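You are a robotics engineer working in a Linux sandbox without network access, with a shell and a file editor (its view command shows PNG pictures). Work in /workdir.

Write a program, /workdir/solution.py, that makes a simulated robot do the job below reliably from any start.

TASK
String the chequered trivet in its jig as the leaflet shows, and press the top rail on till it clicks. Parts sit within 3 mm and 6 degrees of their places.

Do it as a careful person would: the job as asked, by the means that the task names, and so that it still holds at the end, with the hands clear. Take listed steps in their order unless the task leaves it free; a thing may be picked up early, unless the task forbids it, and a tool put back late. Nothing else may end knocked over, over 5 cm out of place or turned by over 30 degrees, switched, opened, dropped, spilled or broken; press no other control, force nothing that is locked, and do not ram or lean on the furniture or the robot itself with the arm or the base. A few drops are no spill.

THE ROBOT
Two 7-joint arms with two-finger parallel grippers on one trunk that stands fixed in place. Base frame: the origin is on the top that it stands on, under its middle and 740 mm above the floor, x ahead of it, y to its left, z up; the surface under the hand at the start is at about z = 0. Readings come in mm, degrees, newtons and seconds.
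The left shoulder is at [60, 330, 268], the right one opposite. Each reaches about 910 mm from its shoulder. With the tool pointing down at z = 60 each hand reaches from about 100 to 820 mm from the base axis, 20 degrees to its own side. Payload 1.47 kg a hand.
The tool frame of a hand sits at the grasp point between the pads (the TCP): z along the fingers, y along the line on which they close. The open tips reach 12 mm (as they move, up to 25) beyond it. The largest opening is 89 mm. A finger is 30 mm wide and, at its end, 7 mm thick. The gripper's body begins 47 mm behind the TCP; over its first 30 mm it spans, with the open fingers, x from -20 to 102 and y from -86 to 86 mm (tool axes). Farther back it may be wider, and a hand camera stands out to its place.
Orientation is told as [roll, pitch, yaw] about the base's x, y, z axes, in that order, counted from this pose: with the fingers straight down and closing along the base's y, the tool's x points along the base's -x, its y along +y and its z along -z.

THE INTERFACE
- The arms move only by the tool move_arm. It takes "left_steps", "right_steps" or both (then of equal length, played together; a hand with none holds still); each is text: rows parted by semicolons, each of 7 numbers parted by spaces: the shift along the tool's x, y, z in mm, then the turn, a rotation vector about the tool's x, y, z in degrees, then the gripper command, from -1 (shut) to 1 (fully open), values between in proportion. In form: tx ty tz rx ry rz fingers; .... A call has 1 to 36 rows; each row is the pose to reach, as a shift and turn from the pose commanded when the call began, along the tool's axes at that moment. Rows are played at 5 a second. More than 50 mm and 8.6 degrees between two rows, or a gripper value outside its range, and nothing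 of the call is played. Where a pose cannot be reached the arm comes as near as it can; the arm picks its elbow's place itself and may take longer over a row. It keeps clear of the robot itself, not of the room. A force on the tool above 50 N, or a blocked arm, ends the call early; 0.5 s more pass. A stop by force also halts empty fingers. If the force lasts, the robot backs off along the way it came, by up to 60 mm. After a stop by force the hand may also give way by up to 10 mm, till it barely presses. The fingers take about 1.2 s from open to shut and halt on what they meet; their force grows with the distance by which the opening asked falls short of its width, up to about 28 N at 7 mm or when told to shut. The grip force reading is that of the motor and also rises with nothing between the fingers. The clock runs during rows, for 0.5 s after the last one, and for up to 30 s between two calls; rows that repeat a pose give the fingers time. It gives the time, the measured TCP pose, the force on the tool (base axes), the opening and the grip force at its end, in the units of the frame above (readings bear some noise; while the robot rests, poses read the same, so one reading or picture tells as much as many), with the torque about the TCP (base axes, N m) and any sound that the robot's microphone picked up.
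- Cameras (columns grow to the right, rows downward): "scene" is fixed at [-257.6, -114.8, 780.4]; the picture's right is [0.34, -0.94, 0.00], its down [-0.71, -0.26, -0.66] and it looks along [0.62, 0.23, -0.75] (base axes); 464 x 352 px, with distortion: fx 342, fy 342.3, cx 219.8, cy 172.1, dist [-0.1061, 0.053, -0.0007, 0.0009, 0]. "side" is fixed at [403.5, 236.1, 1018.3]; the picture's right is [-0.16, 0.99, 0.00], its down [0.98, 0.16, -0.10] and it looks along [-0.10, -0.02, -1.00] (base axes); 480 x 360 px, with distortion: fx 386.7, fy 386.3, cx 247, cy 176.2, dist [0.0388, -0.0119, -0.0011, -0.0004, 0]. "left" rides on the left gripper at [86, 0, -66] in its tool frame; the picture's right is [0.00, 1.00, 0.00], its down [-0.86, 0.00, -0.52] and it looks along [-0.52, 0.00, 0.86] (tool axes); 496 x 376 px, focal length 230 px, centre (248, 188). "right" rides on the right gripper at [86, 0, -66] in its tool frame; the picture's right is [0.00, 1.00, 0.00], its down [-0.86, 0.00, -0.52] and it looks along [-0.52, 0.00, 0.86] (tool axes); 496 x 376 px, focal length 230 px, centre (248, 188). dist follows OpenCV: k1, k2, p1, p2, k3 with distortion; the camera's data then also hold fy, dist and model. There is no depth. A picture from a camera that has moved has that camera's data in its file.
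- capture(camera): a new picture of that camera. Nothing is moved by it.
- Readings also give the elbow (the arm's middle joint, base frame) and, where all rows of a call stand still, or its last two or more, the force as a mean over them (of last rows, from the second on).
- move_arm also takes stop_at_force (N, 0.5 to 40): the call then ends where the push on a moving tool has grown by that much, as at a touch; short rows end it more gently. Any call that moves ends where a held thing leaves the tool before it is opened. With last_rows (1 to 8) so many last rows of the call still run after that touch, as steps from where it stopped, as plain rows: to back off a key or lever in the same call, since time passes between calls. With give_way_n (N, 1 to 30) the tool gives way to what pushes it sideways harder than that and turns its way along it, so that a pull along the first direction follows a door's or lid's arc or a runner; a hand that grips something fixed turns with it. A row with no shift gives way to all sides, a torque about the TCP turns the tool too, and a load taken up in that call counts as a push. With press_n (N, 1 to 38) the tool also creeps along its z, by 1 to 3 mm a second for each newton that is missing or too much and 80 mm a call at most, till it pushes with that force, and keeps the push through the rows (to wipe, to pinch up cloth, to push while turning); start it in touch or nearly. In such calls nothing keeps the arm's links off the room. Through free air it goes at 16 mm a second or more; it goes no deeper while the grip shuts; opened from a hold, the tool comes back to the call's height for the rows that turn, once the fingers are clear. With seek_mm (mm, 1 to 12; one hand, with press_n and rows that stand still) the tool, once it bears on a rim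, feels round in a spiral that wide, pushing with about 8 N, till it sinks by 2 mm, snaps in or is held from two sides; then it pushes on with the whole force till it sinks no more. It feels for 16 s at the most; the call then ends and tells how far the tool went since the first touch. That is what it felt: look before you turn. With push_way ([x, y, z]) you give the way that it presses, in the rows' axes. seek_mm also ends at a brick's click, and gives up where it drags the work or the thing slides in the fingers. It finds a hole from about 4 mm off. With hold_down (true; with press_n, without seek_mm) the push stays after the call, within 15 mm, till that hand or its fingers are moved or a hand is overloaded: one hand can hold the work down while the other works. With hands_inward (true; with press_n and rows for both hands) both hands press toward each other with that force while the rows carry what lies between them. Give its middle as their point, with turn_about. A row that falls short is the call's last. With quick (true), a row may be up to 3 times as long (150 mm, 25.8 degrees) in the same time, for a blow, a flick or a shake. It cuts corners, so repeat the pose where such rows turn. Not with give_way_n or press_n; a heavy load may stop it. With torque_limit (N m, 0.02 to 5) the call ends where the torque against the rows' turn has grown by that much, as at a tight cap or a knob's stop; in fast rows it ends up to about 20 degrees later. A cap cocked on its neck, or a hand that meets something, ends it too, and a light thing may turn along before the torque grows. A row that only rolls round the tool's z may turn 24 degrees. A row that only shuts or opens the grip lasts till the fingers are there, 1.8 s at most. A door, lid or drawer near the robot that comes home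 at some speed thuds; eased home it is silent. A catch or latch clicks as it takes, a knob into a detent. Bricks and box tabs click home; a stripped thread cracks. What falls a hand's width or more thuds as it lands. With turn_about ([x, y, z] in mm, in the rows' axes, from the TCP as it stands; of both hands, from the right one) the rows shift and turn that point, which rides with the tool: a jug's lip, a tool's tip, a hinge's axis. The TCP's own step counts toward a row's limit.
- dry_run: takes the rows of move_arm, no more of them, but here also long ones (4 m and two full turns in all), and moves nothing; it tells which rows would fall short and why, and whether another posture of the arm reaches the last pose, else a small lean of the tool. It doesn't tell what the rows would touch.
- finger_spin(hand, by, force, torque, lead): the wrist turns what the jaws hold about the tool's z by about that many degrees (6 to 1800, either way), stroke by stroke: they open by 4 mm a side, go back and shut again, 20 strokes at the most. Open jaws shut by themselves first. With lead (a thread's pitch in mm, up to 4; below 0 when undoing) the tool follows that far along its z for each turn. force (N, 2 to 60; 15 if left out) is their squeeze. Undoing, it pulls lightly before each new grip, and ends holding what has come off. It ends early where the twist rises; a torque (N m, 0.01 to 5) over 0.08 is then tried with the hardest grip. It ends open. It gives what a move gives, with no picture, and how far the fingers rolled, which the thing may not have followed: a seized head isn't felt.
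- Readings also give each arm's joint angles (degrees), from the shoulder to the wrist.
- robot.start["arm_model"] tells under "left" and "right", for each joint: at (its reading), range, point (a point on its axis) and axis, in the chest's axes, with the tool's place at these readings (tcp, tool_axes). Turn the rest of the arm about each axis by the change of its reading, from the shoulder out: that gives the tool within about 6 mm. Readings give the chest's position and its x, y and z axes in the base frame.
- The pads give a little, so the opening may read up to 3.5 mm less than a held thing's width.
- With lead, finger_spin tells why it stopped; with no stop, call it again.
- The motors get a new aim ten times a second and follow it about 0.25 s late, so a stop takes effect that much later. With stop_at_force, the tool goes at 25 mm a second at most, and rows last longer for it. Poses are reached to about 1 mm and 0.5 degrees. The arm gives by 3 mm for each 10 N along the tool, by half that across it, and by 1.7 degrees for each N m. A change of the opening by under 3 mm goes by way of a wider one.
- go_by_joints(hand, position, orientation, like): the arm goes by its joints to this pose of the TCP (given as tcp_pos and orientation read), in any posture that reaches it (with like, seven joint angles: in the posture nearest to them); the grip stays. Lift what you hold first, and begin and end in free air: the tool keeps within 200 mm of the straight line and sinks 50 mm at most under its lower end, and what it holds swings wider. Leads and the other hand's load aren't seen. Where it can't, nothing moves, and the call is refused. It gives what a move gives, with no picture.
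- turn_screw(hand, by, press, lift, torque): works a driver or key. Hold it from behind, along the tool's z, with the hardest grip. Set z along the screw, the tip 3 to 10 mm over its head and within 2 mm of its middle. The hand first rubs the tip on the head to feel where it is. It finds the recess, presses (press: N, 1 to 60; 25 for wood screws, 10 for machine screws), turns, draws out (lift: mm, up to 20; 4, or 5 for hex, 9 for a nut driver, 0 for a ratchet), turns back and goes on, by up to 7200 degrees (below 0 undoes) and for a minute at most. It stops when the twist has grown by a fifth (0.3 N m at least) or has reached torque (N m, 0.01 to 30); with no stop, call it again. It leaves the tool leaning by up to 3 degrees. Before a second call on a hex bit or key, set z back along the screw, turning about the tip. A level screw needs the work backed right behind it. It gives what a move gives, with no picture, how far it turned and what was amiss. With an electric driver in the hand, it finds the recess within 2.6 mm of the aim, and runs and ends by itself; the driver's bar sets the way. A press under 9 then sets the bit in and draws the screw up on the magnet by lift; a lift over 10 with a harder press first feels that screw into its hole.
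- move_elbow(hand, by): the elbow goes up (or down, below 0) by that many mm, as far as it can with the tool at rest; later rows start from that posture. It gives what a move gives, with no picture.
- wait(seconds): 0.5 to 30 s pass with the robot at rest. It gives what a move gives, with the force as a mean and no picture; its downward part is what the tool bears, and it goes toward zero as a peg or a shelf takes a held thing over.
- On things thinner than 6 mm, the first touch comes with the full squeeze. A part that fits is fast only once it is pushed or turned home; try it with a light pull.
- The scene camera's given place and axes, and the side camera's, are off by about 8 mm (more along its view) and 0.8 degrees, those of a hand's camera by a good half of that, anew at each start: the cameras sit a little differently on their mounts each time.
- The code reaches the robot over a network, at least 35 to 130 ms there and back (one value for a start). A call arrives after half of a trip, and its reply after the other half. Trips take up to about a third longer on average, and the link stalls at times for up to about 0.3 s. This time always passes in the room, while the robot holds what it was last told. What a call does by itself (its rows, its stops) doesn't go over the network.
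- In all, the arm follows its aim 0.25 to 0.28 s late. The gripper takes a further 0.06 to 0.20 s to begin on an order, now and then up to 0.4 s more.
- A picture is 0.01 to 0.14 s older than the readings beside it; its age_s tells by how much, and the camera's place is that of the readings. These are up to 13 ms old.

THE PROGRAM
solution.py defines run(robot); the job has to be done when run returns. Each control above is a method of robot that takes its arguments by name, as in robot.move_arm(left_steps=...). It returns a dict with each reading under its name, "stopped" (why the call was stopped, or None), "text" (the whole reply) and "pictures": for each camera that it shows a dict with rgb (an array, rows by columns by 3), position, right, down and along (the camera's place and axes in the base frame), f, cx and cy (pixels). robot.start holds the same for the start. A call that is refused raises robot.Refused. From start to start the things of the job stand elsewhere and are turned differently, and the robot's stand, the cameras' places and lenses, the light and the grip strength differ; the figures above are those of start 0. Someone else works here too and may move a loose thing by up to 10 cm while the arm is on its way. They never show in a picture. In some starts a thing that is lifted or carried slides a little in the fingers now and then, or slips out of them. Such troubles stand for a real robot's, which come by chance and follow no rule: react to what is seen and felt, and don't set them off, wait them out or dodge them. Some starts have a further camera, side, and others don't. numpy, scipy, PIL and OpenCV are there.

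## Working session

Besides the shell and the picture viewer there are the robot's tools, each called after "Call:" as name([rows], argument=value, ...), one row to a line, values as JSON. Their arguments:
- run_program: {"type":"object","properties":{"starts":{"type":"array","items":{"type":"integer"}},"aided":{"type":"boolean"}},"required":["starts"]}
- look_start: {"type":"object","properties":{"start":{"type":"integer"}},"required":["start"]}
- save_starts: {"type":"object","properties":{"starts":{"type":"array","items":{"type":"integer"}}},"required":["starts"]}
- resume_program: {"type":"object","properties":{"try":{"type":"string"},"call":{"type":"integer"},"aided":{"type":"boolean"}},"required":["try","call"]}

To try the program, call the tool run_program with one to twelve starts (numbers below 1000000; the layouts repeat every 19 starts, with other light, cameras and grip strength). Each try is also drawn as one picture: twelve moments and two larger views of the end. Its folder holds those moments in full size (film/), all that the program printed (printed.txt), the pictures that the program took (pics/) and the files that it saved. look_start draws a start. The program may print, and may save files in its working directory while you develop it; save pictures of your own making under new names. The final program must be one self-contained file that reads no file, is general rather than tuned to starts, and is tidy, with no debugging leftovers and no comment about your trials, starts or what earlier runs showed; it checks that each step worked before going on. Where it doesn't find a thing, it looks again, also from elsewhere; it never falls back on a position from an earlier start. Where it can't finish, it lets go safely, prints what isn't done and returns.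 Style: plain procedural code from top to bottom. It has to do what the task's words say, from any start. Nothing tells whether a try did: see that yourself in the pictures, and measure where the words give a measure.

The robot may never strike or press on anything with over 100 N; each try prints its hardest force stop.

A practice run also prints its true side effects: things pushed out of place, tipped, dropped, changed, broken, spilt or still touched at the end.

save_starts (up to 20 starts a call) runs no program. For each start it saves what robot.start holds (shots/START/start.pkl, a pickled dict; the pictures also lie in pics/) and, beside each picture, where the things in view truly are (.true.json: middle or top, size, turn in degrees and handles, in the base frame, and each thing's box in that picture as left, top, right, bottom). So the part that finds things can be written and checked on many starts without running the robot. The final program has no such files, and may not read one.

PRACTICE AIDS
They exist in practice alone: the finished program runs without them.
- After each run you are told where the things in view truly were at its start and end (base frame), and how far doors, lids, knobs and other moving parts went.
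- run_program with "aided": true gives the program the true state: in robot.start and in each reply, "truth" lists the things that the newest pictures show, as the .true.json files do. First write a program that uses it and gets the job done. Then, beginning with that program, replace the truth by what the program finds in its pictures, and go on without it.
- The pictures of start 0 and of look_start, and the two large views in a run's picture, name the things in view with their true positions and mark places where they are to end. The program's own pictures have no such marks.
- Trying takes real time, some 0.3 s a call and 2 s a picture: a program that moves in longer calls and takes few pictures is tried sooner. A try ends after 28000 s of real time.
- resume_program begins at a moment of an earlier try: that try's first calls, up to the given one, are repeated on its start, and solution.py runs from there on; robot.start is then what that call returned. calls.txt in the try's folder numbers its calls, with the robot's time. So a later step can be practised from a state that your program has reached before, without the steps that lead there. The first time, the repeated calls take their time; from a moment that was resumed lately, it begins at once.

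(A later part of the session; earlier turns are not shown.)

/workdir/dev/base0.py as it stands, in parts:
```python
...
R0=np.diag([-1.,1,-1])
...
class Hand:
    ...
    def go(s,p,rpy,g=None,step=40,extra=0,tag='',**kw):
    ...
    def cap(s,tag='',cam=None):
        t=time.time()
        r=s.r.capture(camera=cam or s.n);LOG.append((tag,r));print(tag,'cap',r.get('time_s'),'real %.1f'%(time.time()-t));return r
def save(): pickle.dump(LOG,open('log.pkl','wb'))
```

View /workdir/v/a.png

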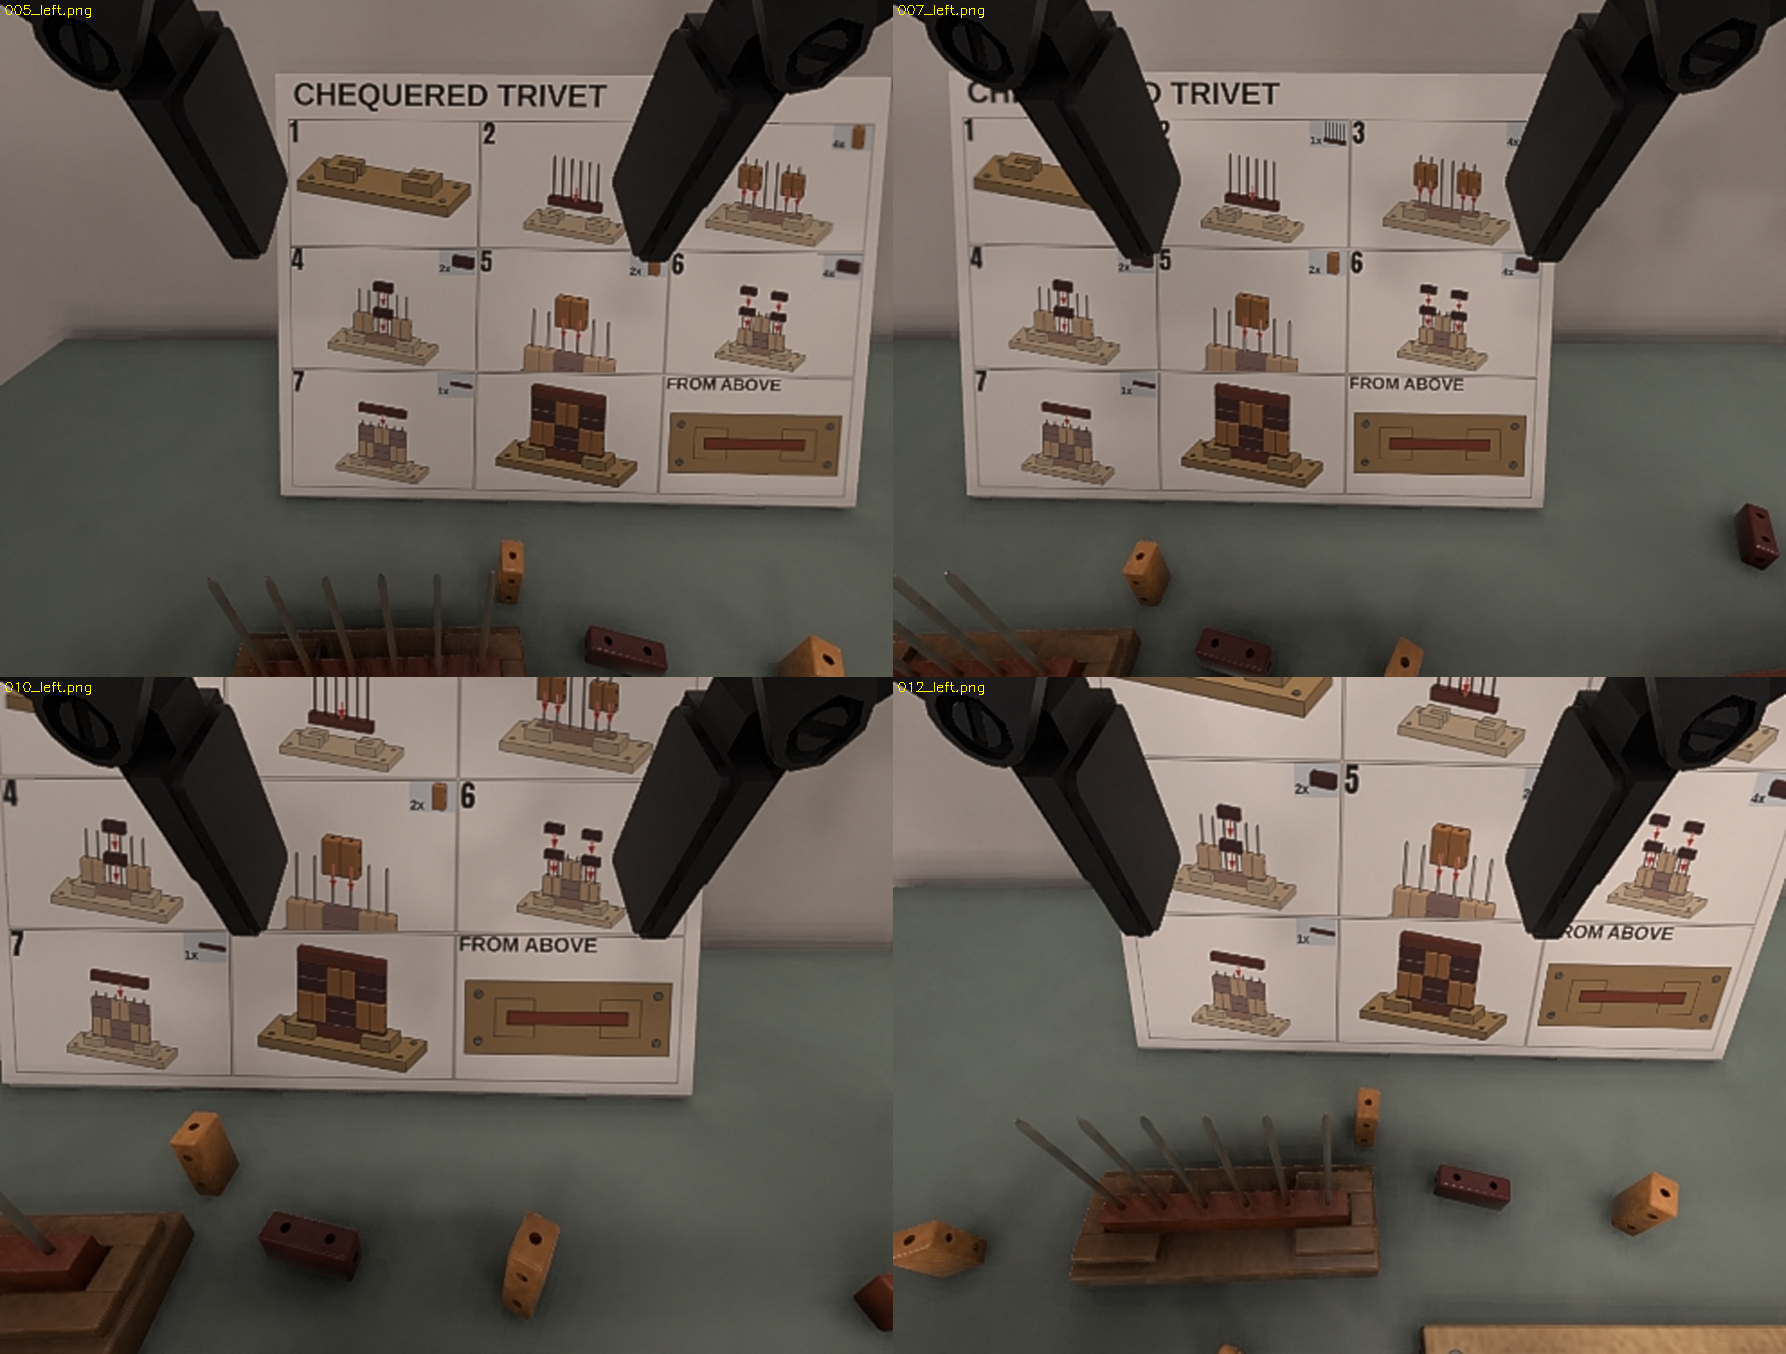

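View /workdir/v/b.png

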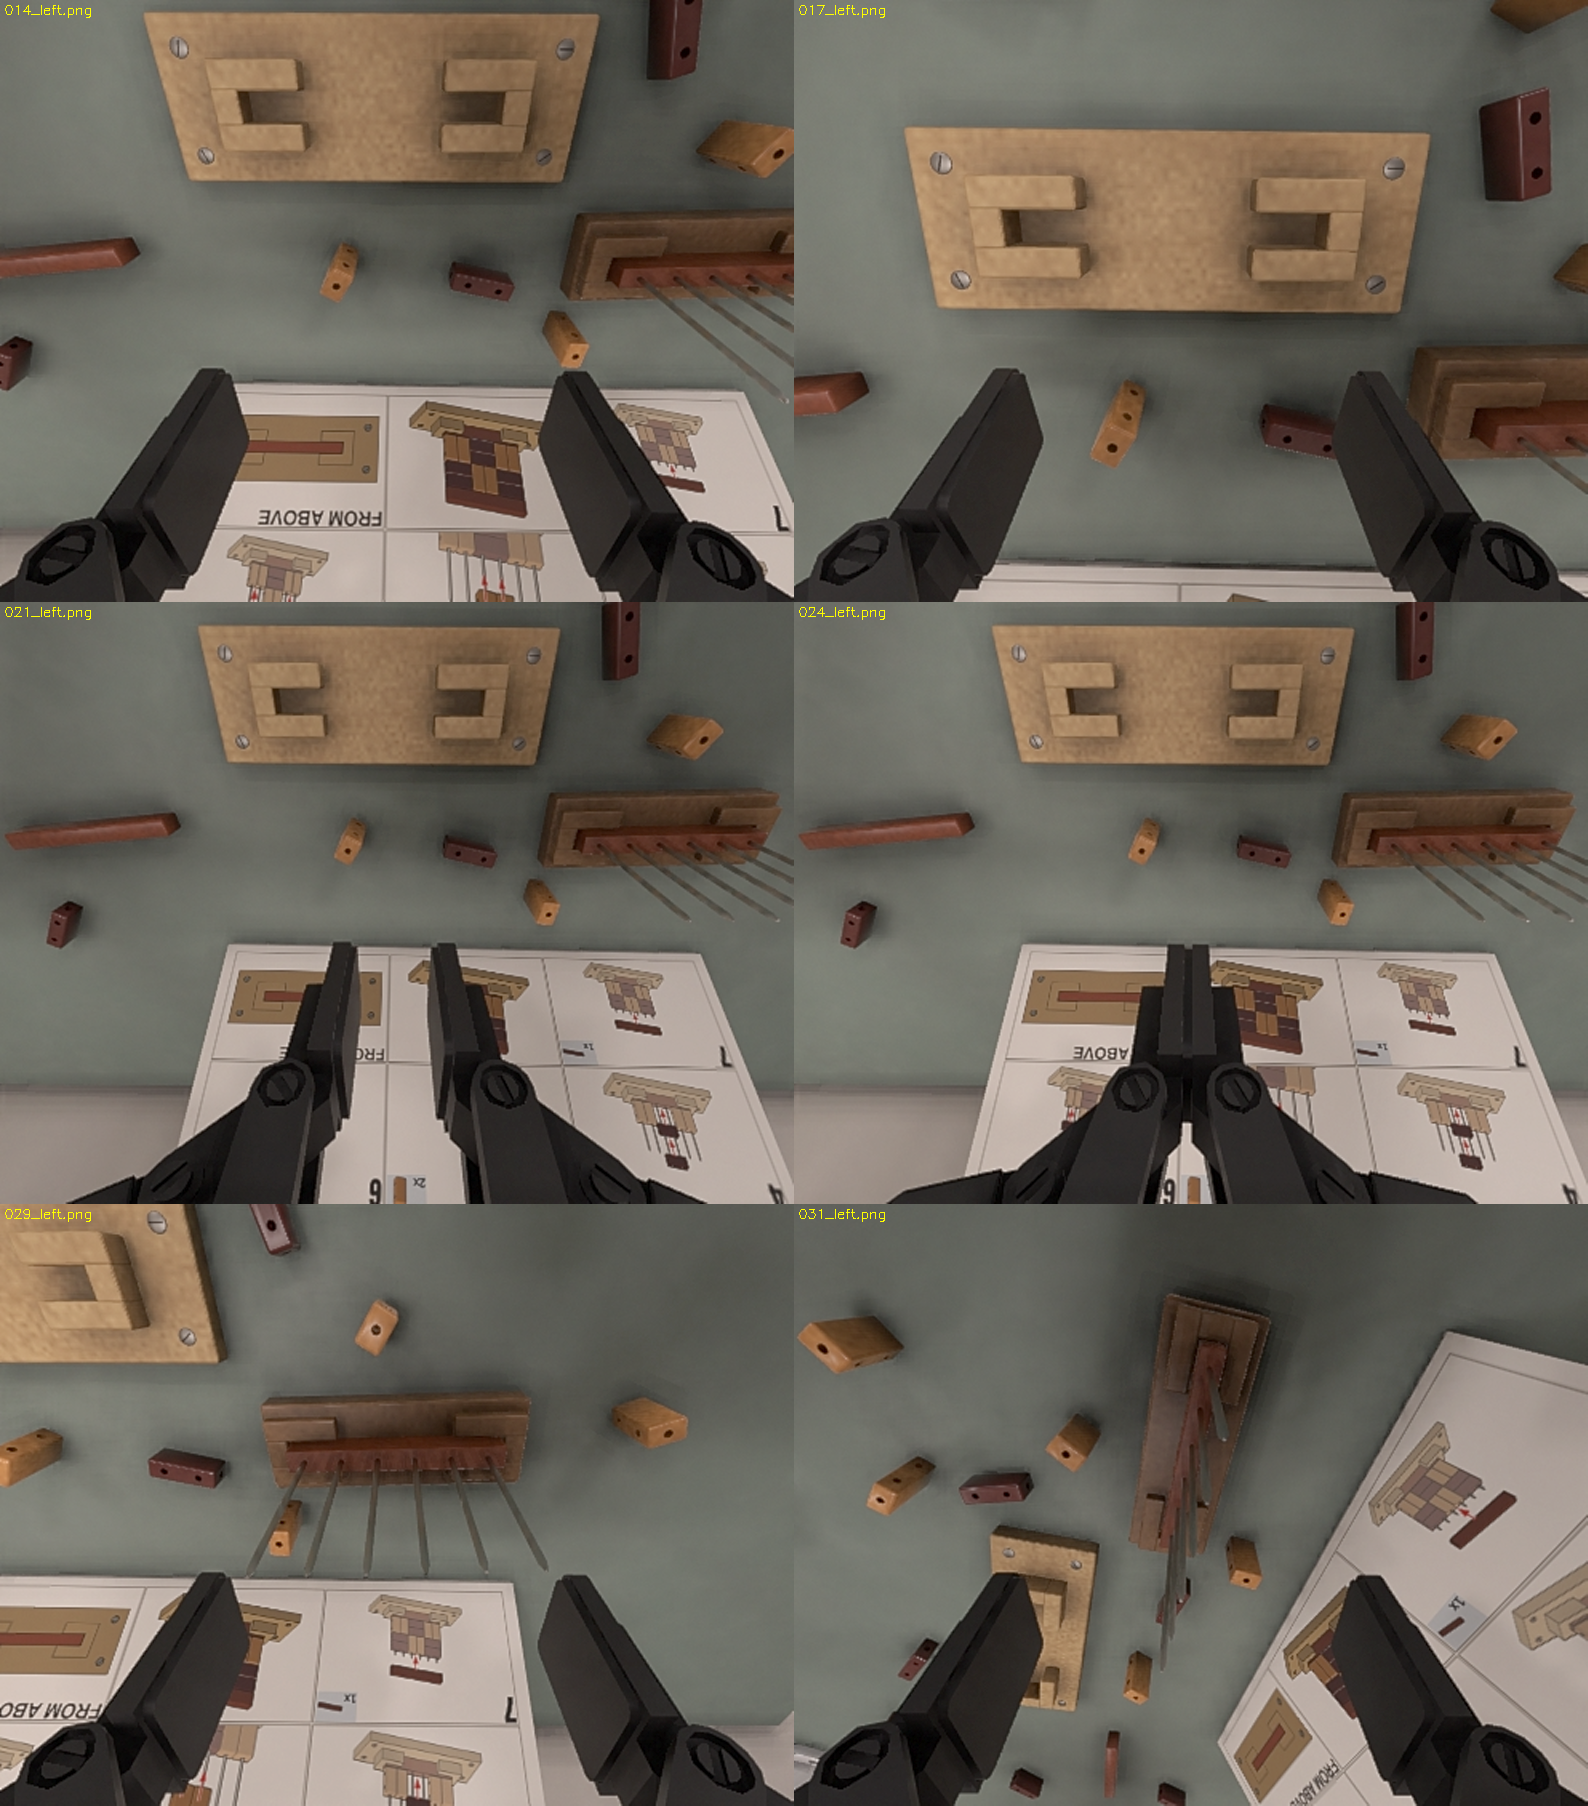

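```bash
cd /workdir; cat dev/base0.py > solution.py; cat >> solution.py <<'E'
CAM=np.array([86,0,-66.])
def view(target,dist,yaw,pitch,roll=0):
    R=Rot.from_euler('z',yaw,degrees=True).as_matrix()@Rot.from_euler('y',pitch,degrees=True).as_matrix()@Rot.from_euler('x',roll,degrees=True).as_matrix()@R0
    d=R@np.array([-0.35,0,0.94])
    return np.array(target)-d*dist-R@CAM,R
def run(robot):
    L=Hand(robot,'left');R=Hand(robot,'right')
    R.go([330,-400,300],[0,0,0],tag='park')
    J=[325,0,12]
    for k,(dist,yaw,pitch,roll) in enumerate([(230,0,0,0),(170,0,15,0),(200,0,-15,0),(220,30,10,15),(230,60,0,-15),(230,90,0,0),(190,90,20,0),(260,90,-20,0),(230,120,10,15),(240,150,15,0),(260,180,20,0),(350,130,20,0),(450,80,20,0)]):
        p,Rm=view(J,dist,yaw,pitch,roll)
        L.go(p,Rm,g=-1 if k==0 else None,tag=f'v{k}',extra=3);L.cap(f'v{k}')
    L.go([330,330,300],[0,0,70],tag='park')
    for k,(dist,yaw,pitch,roll) in enumerate([(230,0,0,0),(230,-45,10,15),(230,-90,0,0),(230,-130,20,-10)]):
        p,Rm=view(J,dist,yaw,pitch,roll)
        R.go(p,Rm,tag=f'r{k}',extra=3);R.cap(f'r{k}')
    R.go([310,-170,150],[0,0,-20],tag='x')
    for g in [1,0,-0.3,-0.55,-0.73,-1]:
        R.go([310,-170,32],[0,0,-20],g=g,tag='above',extra=3)
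        r=R.go([310,-170,5],[0,0,-20],step=1,tag='touch',stop_at_force=3)
        print(r['text'][:200].replace('\n','|'))
        r=robot.move_arm(right_steps=f'0 0 -5 0 0 0 {g}');print('up5',r['right_tcp_pos'],r['right_wrist_force'])
        R.p=np.array(r['right_tcp_pos'])
    R.go([310,-170,150],[0,0,-20],tag='x')
    R.go([330,-130,150],[0,0,-90],tag='x')
    # left camera looks level at the right gripper
    Rm=Rot.from_euler('z',-90,degrees=True).as_matrix()@Rot.from_euler('y',-45,degrees=True).as_matrix()@R0
    L.go([330,330,300],[0,0,0],tag='x',g=1)
    r=robot.go_by_joints(hand='left',position=[330,90,240],orientation=[0,-45,-90]);print(r['text'])
    L.p=np.array([330,90,240.]);L.R=Rm
    for g in [-1,-0.73,-0.3,1]:
        R.go([330,-130,150],[0,0,-90],g=g,extra=3,tag='g');L.cap(f'grip{g}')
    R.go([330,-130,150],[0,0,0],g=-0.73,extra=3,tag='g');L.cap('gripside')
    R.go([330,-130,150],[0,0,-180+1],g=-0.73,extra=3,tag='g');L.cap('gripside2')
    save()
E
```

```text
(no output)
```

Call:
run_program(starts=[17])

```text
start 17: the program ran to its end; ended at 107 s after 71 calls; force stops 0; side effects: none; picture: runs/004_start17/film.png
truly, at the start (base frame, mm): rod rail middle [410.0, 182.0, 72.0], turned -88.0 degrees; large pale block middle [394.0, 321.0, 19.0], turned -70.0 degrees; large dark block middle [299.0, 126.0, 10.0], turned -163.0 degrees; large pale block middle [416.0, -32.0, 19.0], turned 150.0 degrees; large dark block middle [195.0, -191.0, 10.0], turned -69.0 degrees; large pale block middle [248.0, 121.0, 19.0], turned -114.0 degrees; large dark block middle [226.0, -67.0, 10.0], turned -118.0 degrees; large pale block middle [238.0, 200.0, 19.0], turned 136.0 degrees; large dark block middle [428.0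, 54.0, 10.0], turned 77.0 degrees; large pale block middle [465.0, 112.0, 19.0], turned 174.0 degrees; large dark block middle [497.0, -278.0, 10.0], turned 148.0 degrees; large pale block middle [347.0, 173.0, 19.0], turned -31.0 degrees; large dark block middle [321.0, -284.0, 10.0], turned 138.0 degrees; top rail middle [414.0, -218.0, 10.0], turned 96.0 degrees; rail holder middle [410.0, 182.0, 13.0], turned -88.0 degrees; trivet leaflet middle [620.0, 61.0, 133.0], turned -91.0 degrees
truly, at the end (base frame, mm): rod rail middle [410.0, 182.0, 72.0], turned -88.0 degrees; large pale block middle [394.0, 321.0, 19.0], turned -70.0 degrees; large dark block middle [299.0, 126.0, 10.0], turned -163.0 degrees; large pale block middle [416.0, -32.0, 19.0], turned 150.0 degrees; large dark block middle [195.0, -191.0, 10.0], turned -69.0 degrees; large pale block middle [248.0, 121.0, 19.0], turned -114.0 degrees; large dark block middle [226.0, -67.0, 10.0], turned -118.0 degrees; large pale block middle [238.0, 200.0, 19.0], turned 136.0 degrees; large dark block middle [428.0, 54.0, 10.0], turned 77.0 degrees; large pale block middle [465.0, 112.0, 19.0], turned 174.0 degrees; large dark block middle [497.0, -278.0, 10.0], turned 148.0 degrees; large pale block middle [347.0, 173.0, 19.0], turned -31.0 degrees; large dark block middle [321.0, -284.0, 10.0], turned 138.0 degrees; top rail middle [414.0, -218.0, 10.0], turned 96.0 degrees; rail holder middle [410.0, 182.0, 13.0], turned -88.0 degrees; trivet leaflet middle [620.0, 61.0, 133.0], turned -91.0 degrees
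uch as was asked; the commanded pose now lies on the row's line, as far along as the tool got [] real 3.8
time_s: 78.5|left_tcp_pos: [330.2, 330.0, 299.8]|left_orientation: [-0.2, 0.0, 70.0]|left_wrist_force: [-0.3, -0.2, 0.2]|left_wrist_torque: [0.01, 0.0, -0.01]|left_finger_gap: 0.0|left_finger_force: 1
up5 [309.7, -170.4, 29.0] [-0.8, -0.2, -0.3]
x right cmd [ 310 -170  150] [0, 0, -20] -> [309.5, -168.5, 146.6] [0.2, -0.3, -19.8] F [0.5, -0.1, -0.3] gap 0.0 22.4 t 80.7 None [] real 2.8
x right cmd [ 330 -130  150] [0, 0, -90] -> [329.9, -128.0, 149.1] [-0.1, -0.3, -90.0] F [-0.5, -0.5, -0.1] gap 0.0 22.8 t 83.0 None [] real 3.5
x left cmd [330 330 300] [0, 0, 0] -> [330.4, 329.7, 299.3] [0.0, -0.5, -0.2] F [0.6, 0.5, -1.5] gap 88.7 0.1 t 85.4 None [] real 3.5
time_s: 90.2
left_tcp_pos: [330.5, 90.7, 239.6]
left_orientation: [-0.4, -45.0, -89.7]
left_wrist_force: [-0.1, -0.8, -0.7]
left_wrist_torque: [0.0, 0.01, -0.01]
left_finger_gap: 88.7
left_finger_force: 0.0
left_joint angles: [3.2, -35.2, 14.8, 155.0, 61.7, 62.3, 73.9]
left_elbow: [-67.5, 322.3, 536.9]
right_tcp_pos: [329.8, -128.1, 149.1]
right_orientation: [-0.1, -0.2, -89.8]
right_wrist_force: [0.7, 0.2, -0.7]
right_wrist_torque: [0.0, -0.01, 0.02]
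right_finger_gap: 0.0
right_finger_force: 23.1
right_joint angles: [67.2, -22.3, -30.1, 149.9, -14.3, 50.7, -41.9]
right_elbow: [58.5, -403.4, 556.0]
chest position: [-0.1, -0.1, 267.8]
chest axes: [[1.0, 0.0, 0.0], [0.0, 1.0, 0.0], [0.0, 0.0, 1.0]]
g right cmd [ 330 -130  150] [0, 0, -90] -> [329.8, -128.1, 149.1] [-0.1, -0.2, -89.8] F [-0.2, -0.6, 0.3] gap 0.0 23.0 t 91.5 None [] real 2.2
grip-1 cap None real 1.6
g right cmd [ 330 -130  150] [0, 0, -90] -> [329.8, -128.1, 149.1] [-0.1, -0.2, -89.8] F [0.2, -0.1, 0.3] gap 12.0 0.1 t 93.3 None [] real 2.7
grip-0.73 cap None real 1.1
g right cmd [ 330 -130  150] [0, 0, -90] -> [329.8, -128.1, 149.0] [-0.1, -0.2, -89.8] F [-0.7, -0.2, -0.3] gap 30.9 0.1 t 95.1 None [] real 2.5
grip-0.3 cap None real 1.0
g right cmd [ 330 -130  150] [0, 0, -90] -> [329.8, -128.4, 150.2] [-0.1, -0.2, -89.8] F [0.8, 0.3, 0.2] gap 88.2 0.1 t 97.5 None [] real 3.2
grip1 cap None real 1.6
g right cmd [ 330 -130  150] [0, 0, 0] -> [330.1, -129.4, 150.1] [0.1, -0.1, -0.2] F [0.1, -0.1, -0.9] gap 11.9 0.0 t 101.2 None [] real 5.0
gripside cap None real 1.0
g right cmd [ 330 -130  150] [0, 0, -179] -> [329.6, -130.1, 149.2] [-0.2, -0.1, -179.2] F [0.7, 1.6, -0.2] gap 11.9 0.0 t 107.0 None [] real 7.9
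gripside2 cap None real 1.6
```

```bash
cd /workdir; cut -c1-330 runs/004_start17/printed.txt | grep -v '^time_s\|cap None' | head -48; P=runs/004_start17/pics; ls $P/*.png | tr '\n' ' '; python3 dev/mont.py $(ls $P/*.png | tail -6) -r -s 1.3 -c 3 -g 0.7 -o v/a.png; python3 dev/mont.py $(ls $P/*.png | sed -n 5,21p) -s 0.9 -c 4 -o v/b.png
```

```text
park right cmd [ 330 -400  300] [0, 0, 0] -> [329.9, -400.0, 301.2] [0.0, -0.1, 0.0] F [-0.4, 0.1, 0.3] gap 88.7 0.1 t 2.5 None [] real 2.9
v0 left cmd [330.5   0.  162.2]  -> [329.3, 1.7, 161.7] [0.0, 0.0, 0.2] F [0.3, 0.3, -0.2] gap 0.0 17.5 t 4.9 None [] real 3.0
v1 left cmd [374.9   0.   95.7]  -> [375.3, -0.2, 94.0] [-0.1, 14.9, -0.1] F [0.6, 0.5, 0.7] gap 0.0 17.9 t 6.5 None [] real 2.4
v2 left cmd [308.9   0.  134. ]  -> [309.4, -1.2, 132.9] [0.1, -14.8, 0.1] F [0.2, 0.2, -0.3] gap 0.0 17.3 t 8.5 None [] real 2.9
v3 left cmd [371.3 -15.3 144.4]  -> [370.4, -16.3, 144.3] [15.2, 9.9, 29.8] F [-0.1, -0.2, 0.8] gap 0.0 17.7 t 10.9 None [] real 3.8
v4 left cmd [294.1  24.2 157.1]  -> [293.7, 24.3, 157.1] [-15.2, 0.2, 59.9] F [0.6, -0.3, 0.7] gap 0.0 17.9 t 13.4 None [] real 3.7
v5 left cmd [325.    5.5 162.2]  -> [325.3, 5.7, 161.7] [-0.2, 0.0, 90.0] F [0.8, -0.6, 0.8] gap 0.0 17.9 t 15.6 None [] real 3.2
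v6 left cmd [325.   56.8 111.1]  -> [326.1, 55.8, 111.3] [0.0, 19.7, 89.8] F [-0.4, 0.3, 0.3] gap 0.0 18.3 t 17.4 None [] real 2.8
v7 left cmd [325.  -65.7 177.9]  -> [327.0, -67.1, 178.8] [-0.1, -20.0, 89.9] F [-1.2, 0.6, -0.3] gap 0.0 18.5 t 19.6 None [] real 3.3
v8 left cmd [343.4  45.9 153.9]  -> [342.8, 46.5, 153.4] [14.9, 10.1, 120.2] F [-0.6, -1.0, 0.2] gap 0.0 17.9 t 22.0 None [] real 3.4
v9 left cmd [287.6  21.6 165.6]  -> [288.4, 21.8, 165.5] [0.0, 15.1, 150.0] F [-0.3, 0.5, -0.1] gap 0.0 18.3 t 24.2 None [] real 3.1
v10 left cmd [268.7   0.  181.4]  -> [269.7, -0.4, 181.6] [0.2, 20.0, -179.9] F [-1.2, 0.0, -0.4] gap 0.0 18.1 t 26.2 None [] real 3.0
v11 left cmd [289.2  42.6 271.6]  -> [289.5, 42.5, 271.9] [-0.2, 19.9, 130.0] F [-0.4, 0.7, -0.5] gap 0.0 17.5 t 28.9 None [] real 3.5
v12 left cmd [334.5  54.1 371.9]  -> [334.4, 54.8, 371.7] [-0.4, 20.0, 80.1] F [-0.2, -0.2, 0.1] gap 0.0 17.5 t 31.5 None [] real 3.7
park left cmd [330 330 300] [0, 0, 70] -> [330.0, 330.6, 300.0] [-0.3, 0.3, 70.0] F [0.8, -0.1, -0.7] gap 0.0 18.7 t 33.7 None [] real 3.6
r0 right cmd [330.5   0.  162.2]  -> [330.9, 1.7, 164.0] [0.0, -0.1, 0.0] F [-0.6, 0.4, 0.6] gap 88.7 0.1 t 37.0 None [] real 5.5
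r1 right cmd [319.2 -49.1 153.9]  -> [320.1, -48.7, 154.0] [15.2, 10.0, -45.0] F [-0.3, 0.3, -0.2] gap 88.7 0.1 t 40.4 None [] real 4.8
r2 right cmd [325.   -5.5 162.2]  -> [324.9, -5.2, 163.2] [-0.1, -0.1, -90.0] F [-0.4, 0.7, 0.2] gap 88.7 0.1 t 42.8 None [] real 3.0
r3 right cmd [309.1 -59.5 149.1]  -> [308.4, -59.4, 148.7] [-9.9, 20.0, -129.9] F [0.1, -0.7, 1.2] gap 88.7 0.1 t 45.3 None [] real 3.3
x right cmd [ 310 -170  150] [0, 0, -20] -> [309.1, -170.8, 149.8] [0.0, 0.0, -19.7] F [-0.4, -0.3, -0.8] gap 88.7 0.0 t 48.7 None [] real 4.4
above right cmd [ 310 -170   32] [0, 0, -20] -> [310.9, -171.1, 32.5] [-0.1, 0.0, -19.9] F [0.3, -0.5, 0.9] gap 88.7 0.0 t 50.5 None [] real 3.2
touch right cmd [ 310 -170    5] [0, 0, -20] -> [311.1, -169.8, 12.2] [0.0, 0.0, -19.9] F [0.5, -1.6, 0.3] gap 88.7 0.1 t 55.5 stopped in row 22 (right hand): the force on the tool changed by as much as was asked; the commanded pose now lies on the row's line, as far along as the tool got [] real 6.8
up5 [310.1, -169.0, 17.0] [0.3, 0.5, 0.1]
above right cmd [ 310 -170   32] [0, 0, -20] -> [310.5, -170.7, 32.1] [0.1, -0.1, -19.9] F [-0.5, -0.6, 0.4] gap 44.6 0.1 t 57.6 None [] real 2.2
touch right cmd [ 310 -170    5] [0, 0, -20] -> [309.8, -170.8, 23.6] [0.0, -0.1, -19.9] F [-0.6, 0.2, 1.1] gap 44.6 0.1 t 60.4 stopped in row 11 (right hand): the force on the tool changed by as much as was asked; the commanded pose now lies on the row's line, as far along as the tool got [] real 4.4
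up5 [309.6, -171.0, 28.9] [0.5, 0.0, 0.3]
above right cmd [ 310 -170   32] [0, 0, -20] -> [310.6, -170.5, 31.4] [0.1, -0.1, -19.9] F [0.4, -0.3, -0.7] gap 30.7 0.0 t 62.5 None [] real 2.6
touch right cmd [ 310 -170    5] [0, 0, -20] -> [310.6, -170.4, 25.0] [0.0, -0.1, -19.9] F [-0.6, -0.4, -0.4] gap 30.7 0.1 t 64.7 stopped in row 8 (right hand): the force on the tool changed by as much as was asked; the commanded pose now lies on the row's line, as far along as the tool got [] real 3.0
up5 [310.3, -170.6, 29.8] [-0.3, -0.1, -0.3]
above right cmd [ 310 -170   32] [0, 0, -20] -> [310.4, -170.3, 32.2] [0.1, -0.1, -19.8] F [0.1, 0.0, 0.6] gap 19.7 0.1 t 66.9 None [] real 1.9
touch right cmd [ 310 -170    5] [0, 0, -20] -> [309.7, -169.4, 25.2] [0.1, -0.1, -19.9] F [-1.3, 0.2, -0.1] gap 19.7 0.1 t 69.2 stopped in row 9 (right hand): the force on the tool changed by as much as was asked; the commanded pose now lies on the row's line, as far along as the tool got [] real 3.8
up5 [309.4, -169.4, 30.1] [-0.4, 0.2, 0.6]
above right cmd [ 310 -170   32] [0, 0, -20] -> [310.1, -170.1, 32.3] [0.1, -0.1, -19.8] F [-0.1, 0.3, -0.1] gap 11.5 0.0 t 71.3 None [] real 1.6
touch right cmd [ 310 -170    5] [0, 0, -20] -> [311.4, -170.6, 25.1] [0.1, -0.1, -19.9] F [0.5, 0.3, 1.1] gap 12.2 0.4 t 73.7 stopped in row 9 (right hand): the force on the tool changed by as much as was asked; the commanded pose now lies on the row's line, as far along as the tool got [] real 3.3
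up5 [310.7, -170.2, 29.9] [0.3, 0.5, 0.1]
above right cmd [ 310 -170   32] [0, 0, -20] -> [310.2, -170.2, 31.9] [0.1, -0.1, -19.8] F [0.8, -0.2, 0.9] gap 0.0 22.3 t 75.8 None [] real 2.0
touch right cmd [ 310 -170    5] [0, 0, -20] -> [310.5, -170.4, 24.5] [0.1, -0.1, -19.9] F [0.5, -0.2, 0.5] gap 0.0 22.2 t 78.5 stopped in row 11 (right hand): the force on the tool changed by as much as was asked; the commanded pose now lies on the row's line, as far along as the tool got [] real 3.8
up5 [309.7, -170.4, 29.0] [-0.8, -0.2, -0.3]
x right cmd [ 310 -170  150] [0, 0, -20] -> [309.5, -168.5, 146.6] [0.2, -0.3, -19.8] F [0.5, -0.1, -0.3] gap 0.0 22.4 t 80.7 None [] real 2.8
x right cmd [ 330 -130  150] [0, 0, -90] -> [329.9, -128.0, 149.1] [-0.1, -0.3, -90.0] F [-0.5, -0.5, -0.1] gap 0.0 22.8 t 83.0 None [] real 3.5
x left cmd [330 330 300] [0, 0, 0] -> [330.4, 329.7, 299.3] [0.0, -0.5, -0.2] F [0.6, 0.5, -1.5] gap 88.7 0.1 t 85.4 None [] real 3.5
left_tcp_pos: [330.5, 90.7, 239.6]
left_orientation: [-0.4, -45.0, -89.7]
left_wrist_force: [-0.1, -0.8, -0.7]
left_wrist_torque: [0.0, 0.01, -0.01]
left_finger_gap: 88.7
left_finger_force: 0.0
left_joint angles: [3.2, -35.2, 14.8, 155.0, 61.7, 62.3, 73.9]
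runs/004_start17/pics/000_left.png runs/004_start17/pics/000_right.png runs/004_start17/pics/000_scene.png runs/004_start17/pics/000_side.png runs/004_start17/pics/003_left.png runs/004_start17/pics/006_left.png runs/004_start17/pics/008_left.png runs/004_start17/pics/010_left.png runs/004_start17/pics/013_left.png runs/004_start17/pics/015_left.png runs/004_start17/pics/017_left.png runs/004_start17/pics/020_left.png runs/004_start17/pics/022_left.png runs/004_start17/pics/024_left.png runs/004_start17/pics/027_left.png runs/004_start17/pics/029_left.png runs/004_start17/pics/032_left.png runs/004_start17/pics/036_right.png runs/004_start17/pics/038_right.png runs/004_start17/pics/041_right.png runs/004_start17/pics/043_right.png runs/004_start17/pics/076_left.png runs/004_start17/pics/078_left.png runs/004_start17/pics/080_left.png runs/004_start17/pics/083_left.png runs/004_start17/pics/085_left.png runs/004_start17/pics/088_left.png 
```

View /workdir/v/a.png

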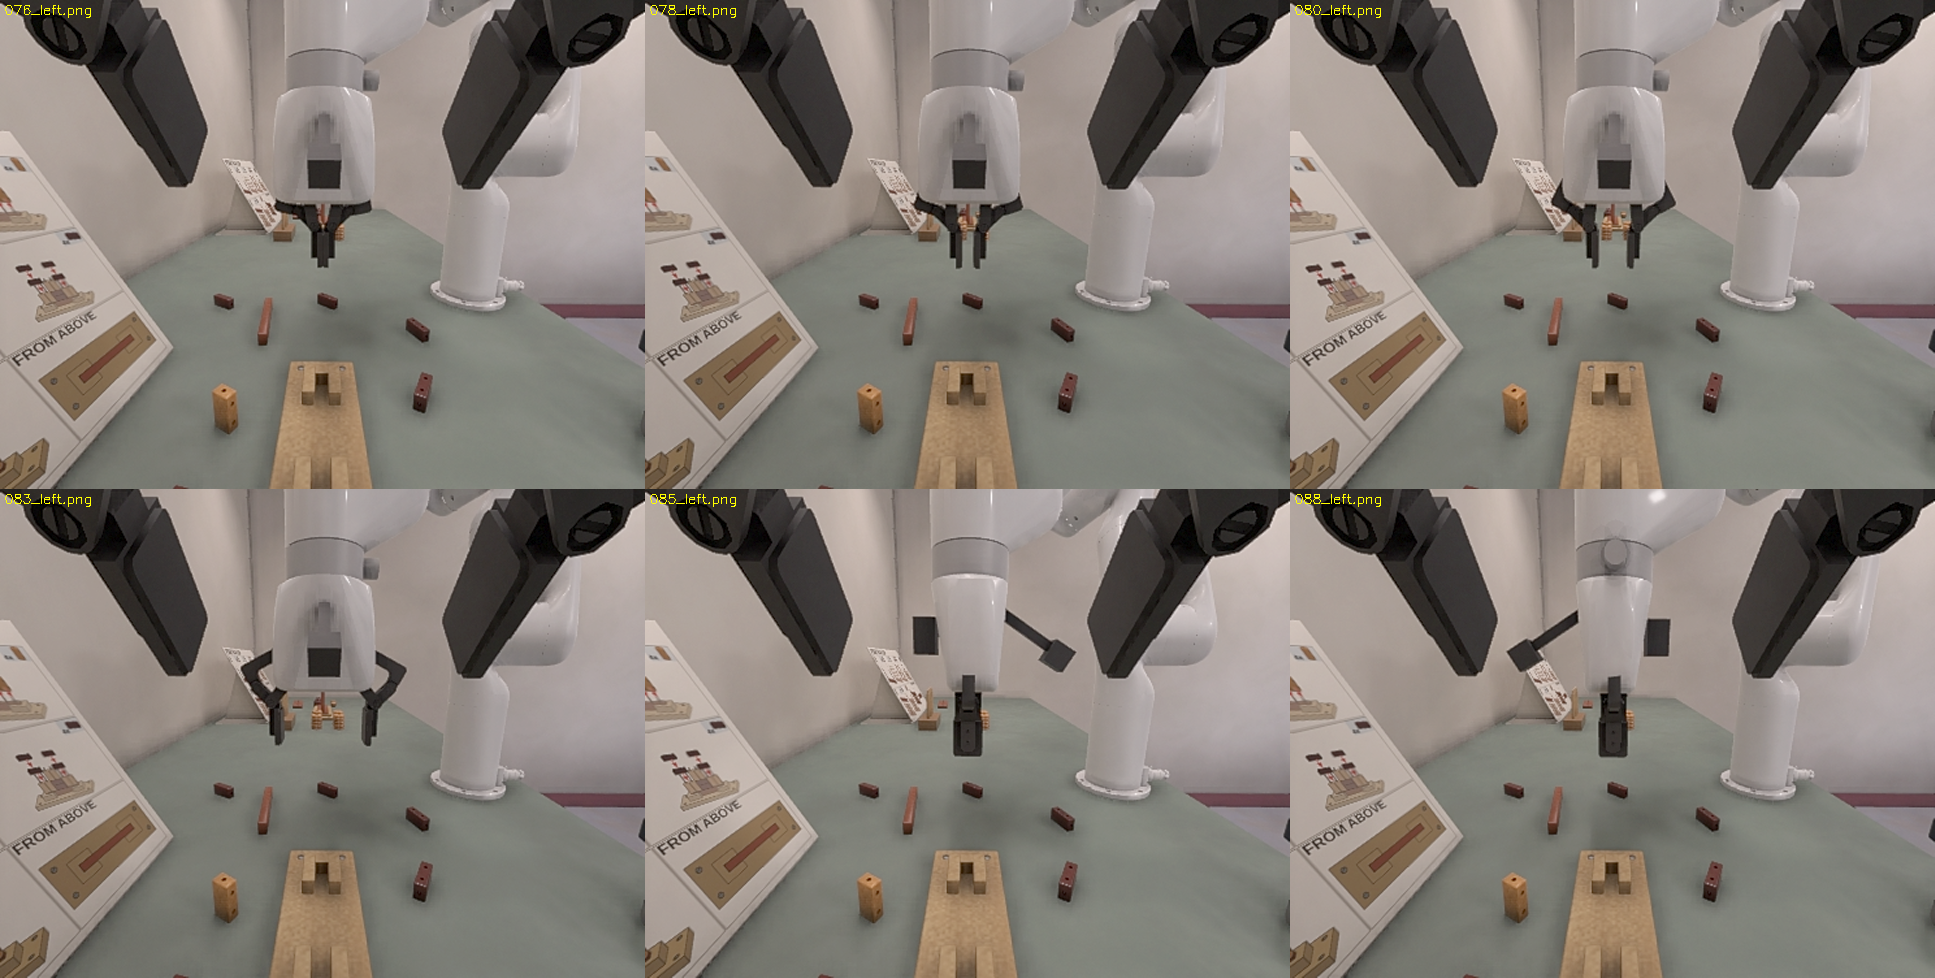

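View /workdir/v/b.png

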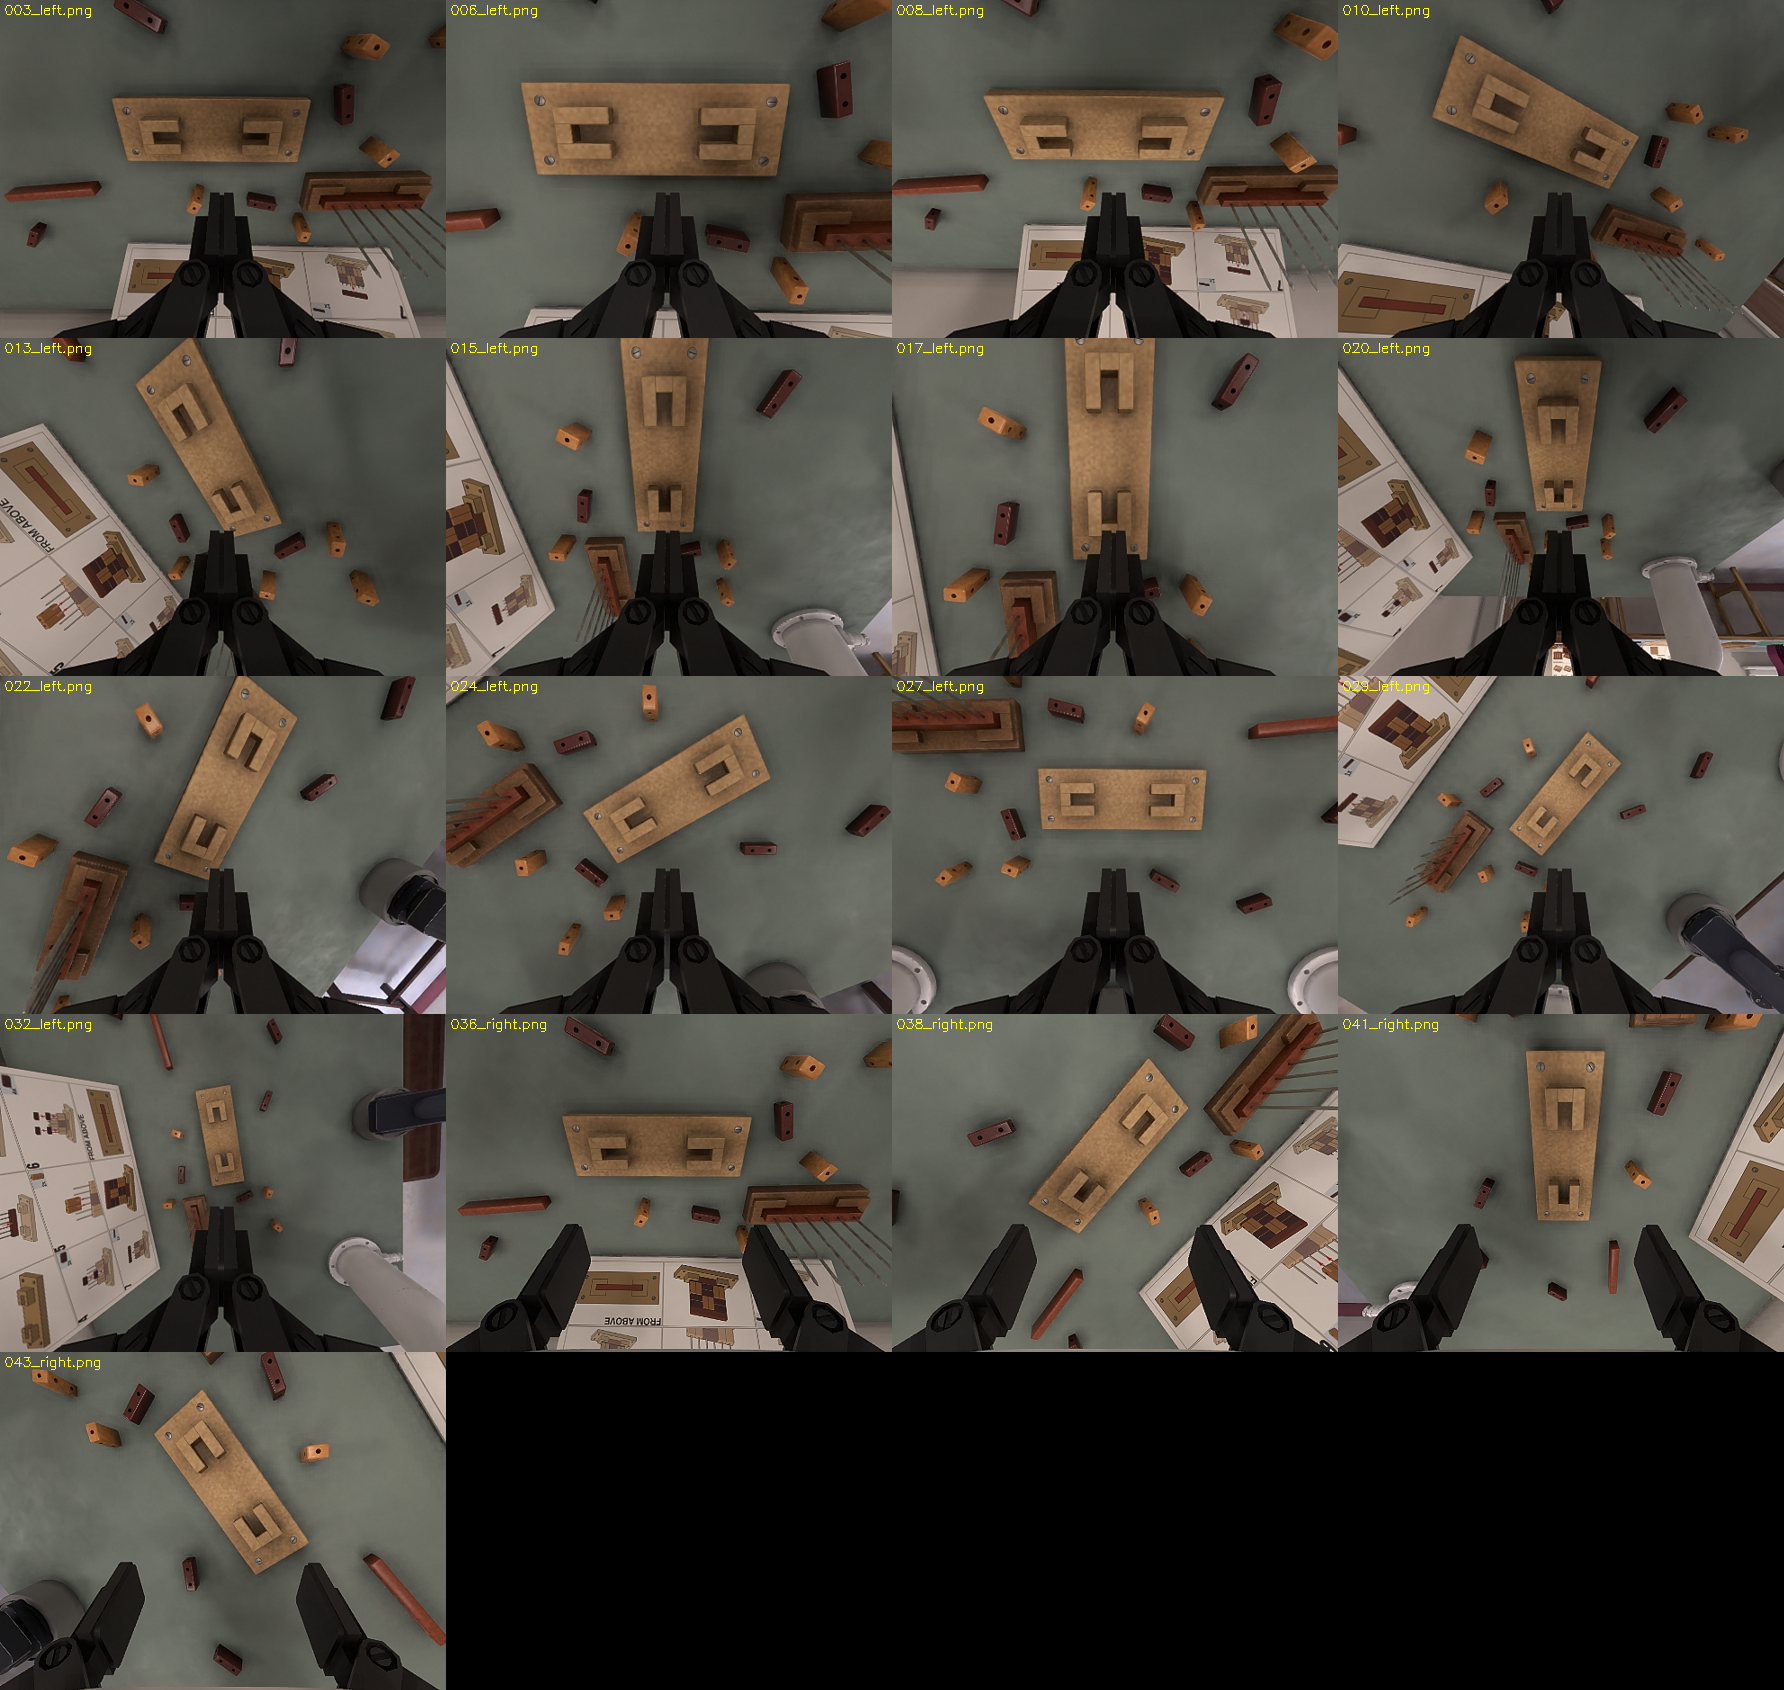

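```bash
cd /workdir; P=runs/004_start17/pics; python3 dev/mont.py $P/006_left.png --crop 250 40 496 230 -s 7 -c 1 -o v/a.png; cat $P/006_left.json
```

```text
{"position": [308.6, -0.2, 180.5], "right": [0.0022, 1.0, -0.0005], "down": [0.96, -0.002, 0.2799], "along": [0.2799, -0.001, -0.96], "f": 230.5, "cx": 248.0, "cy": 188.0, "age_s": 0.121}
```

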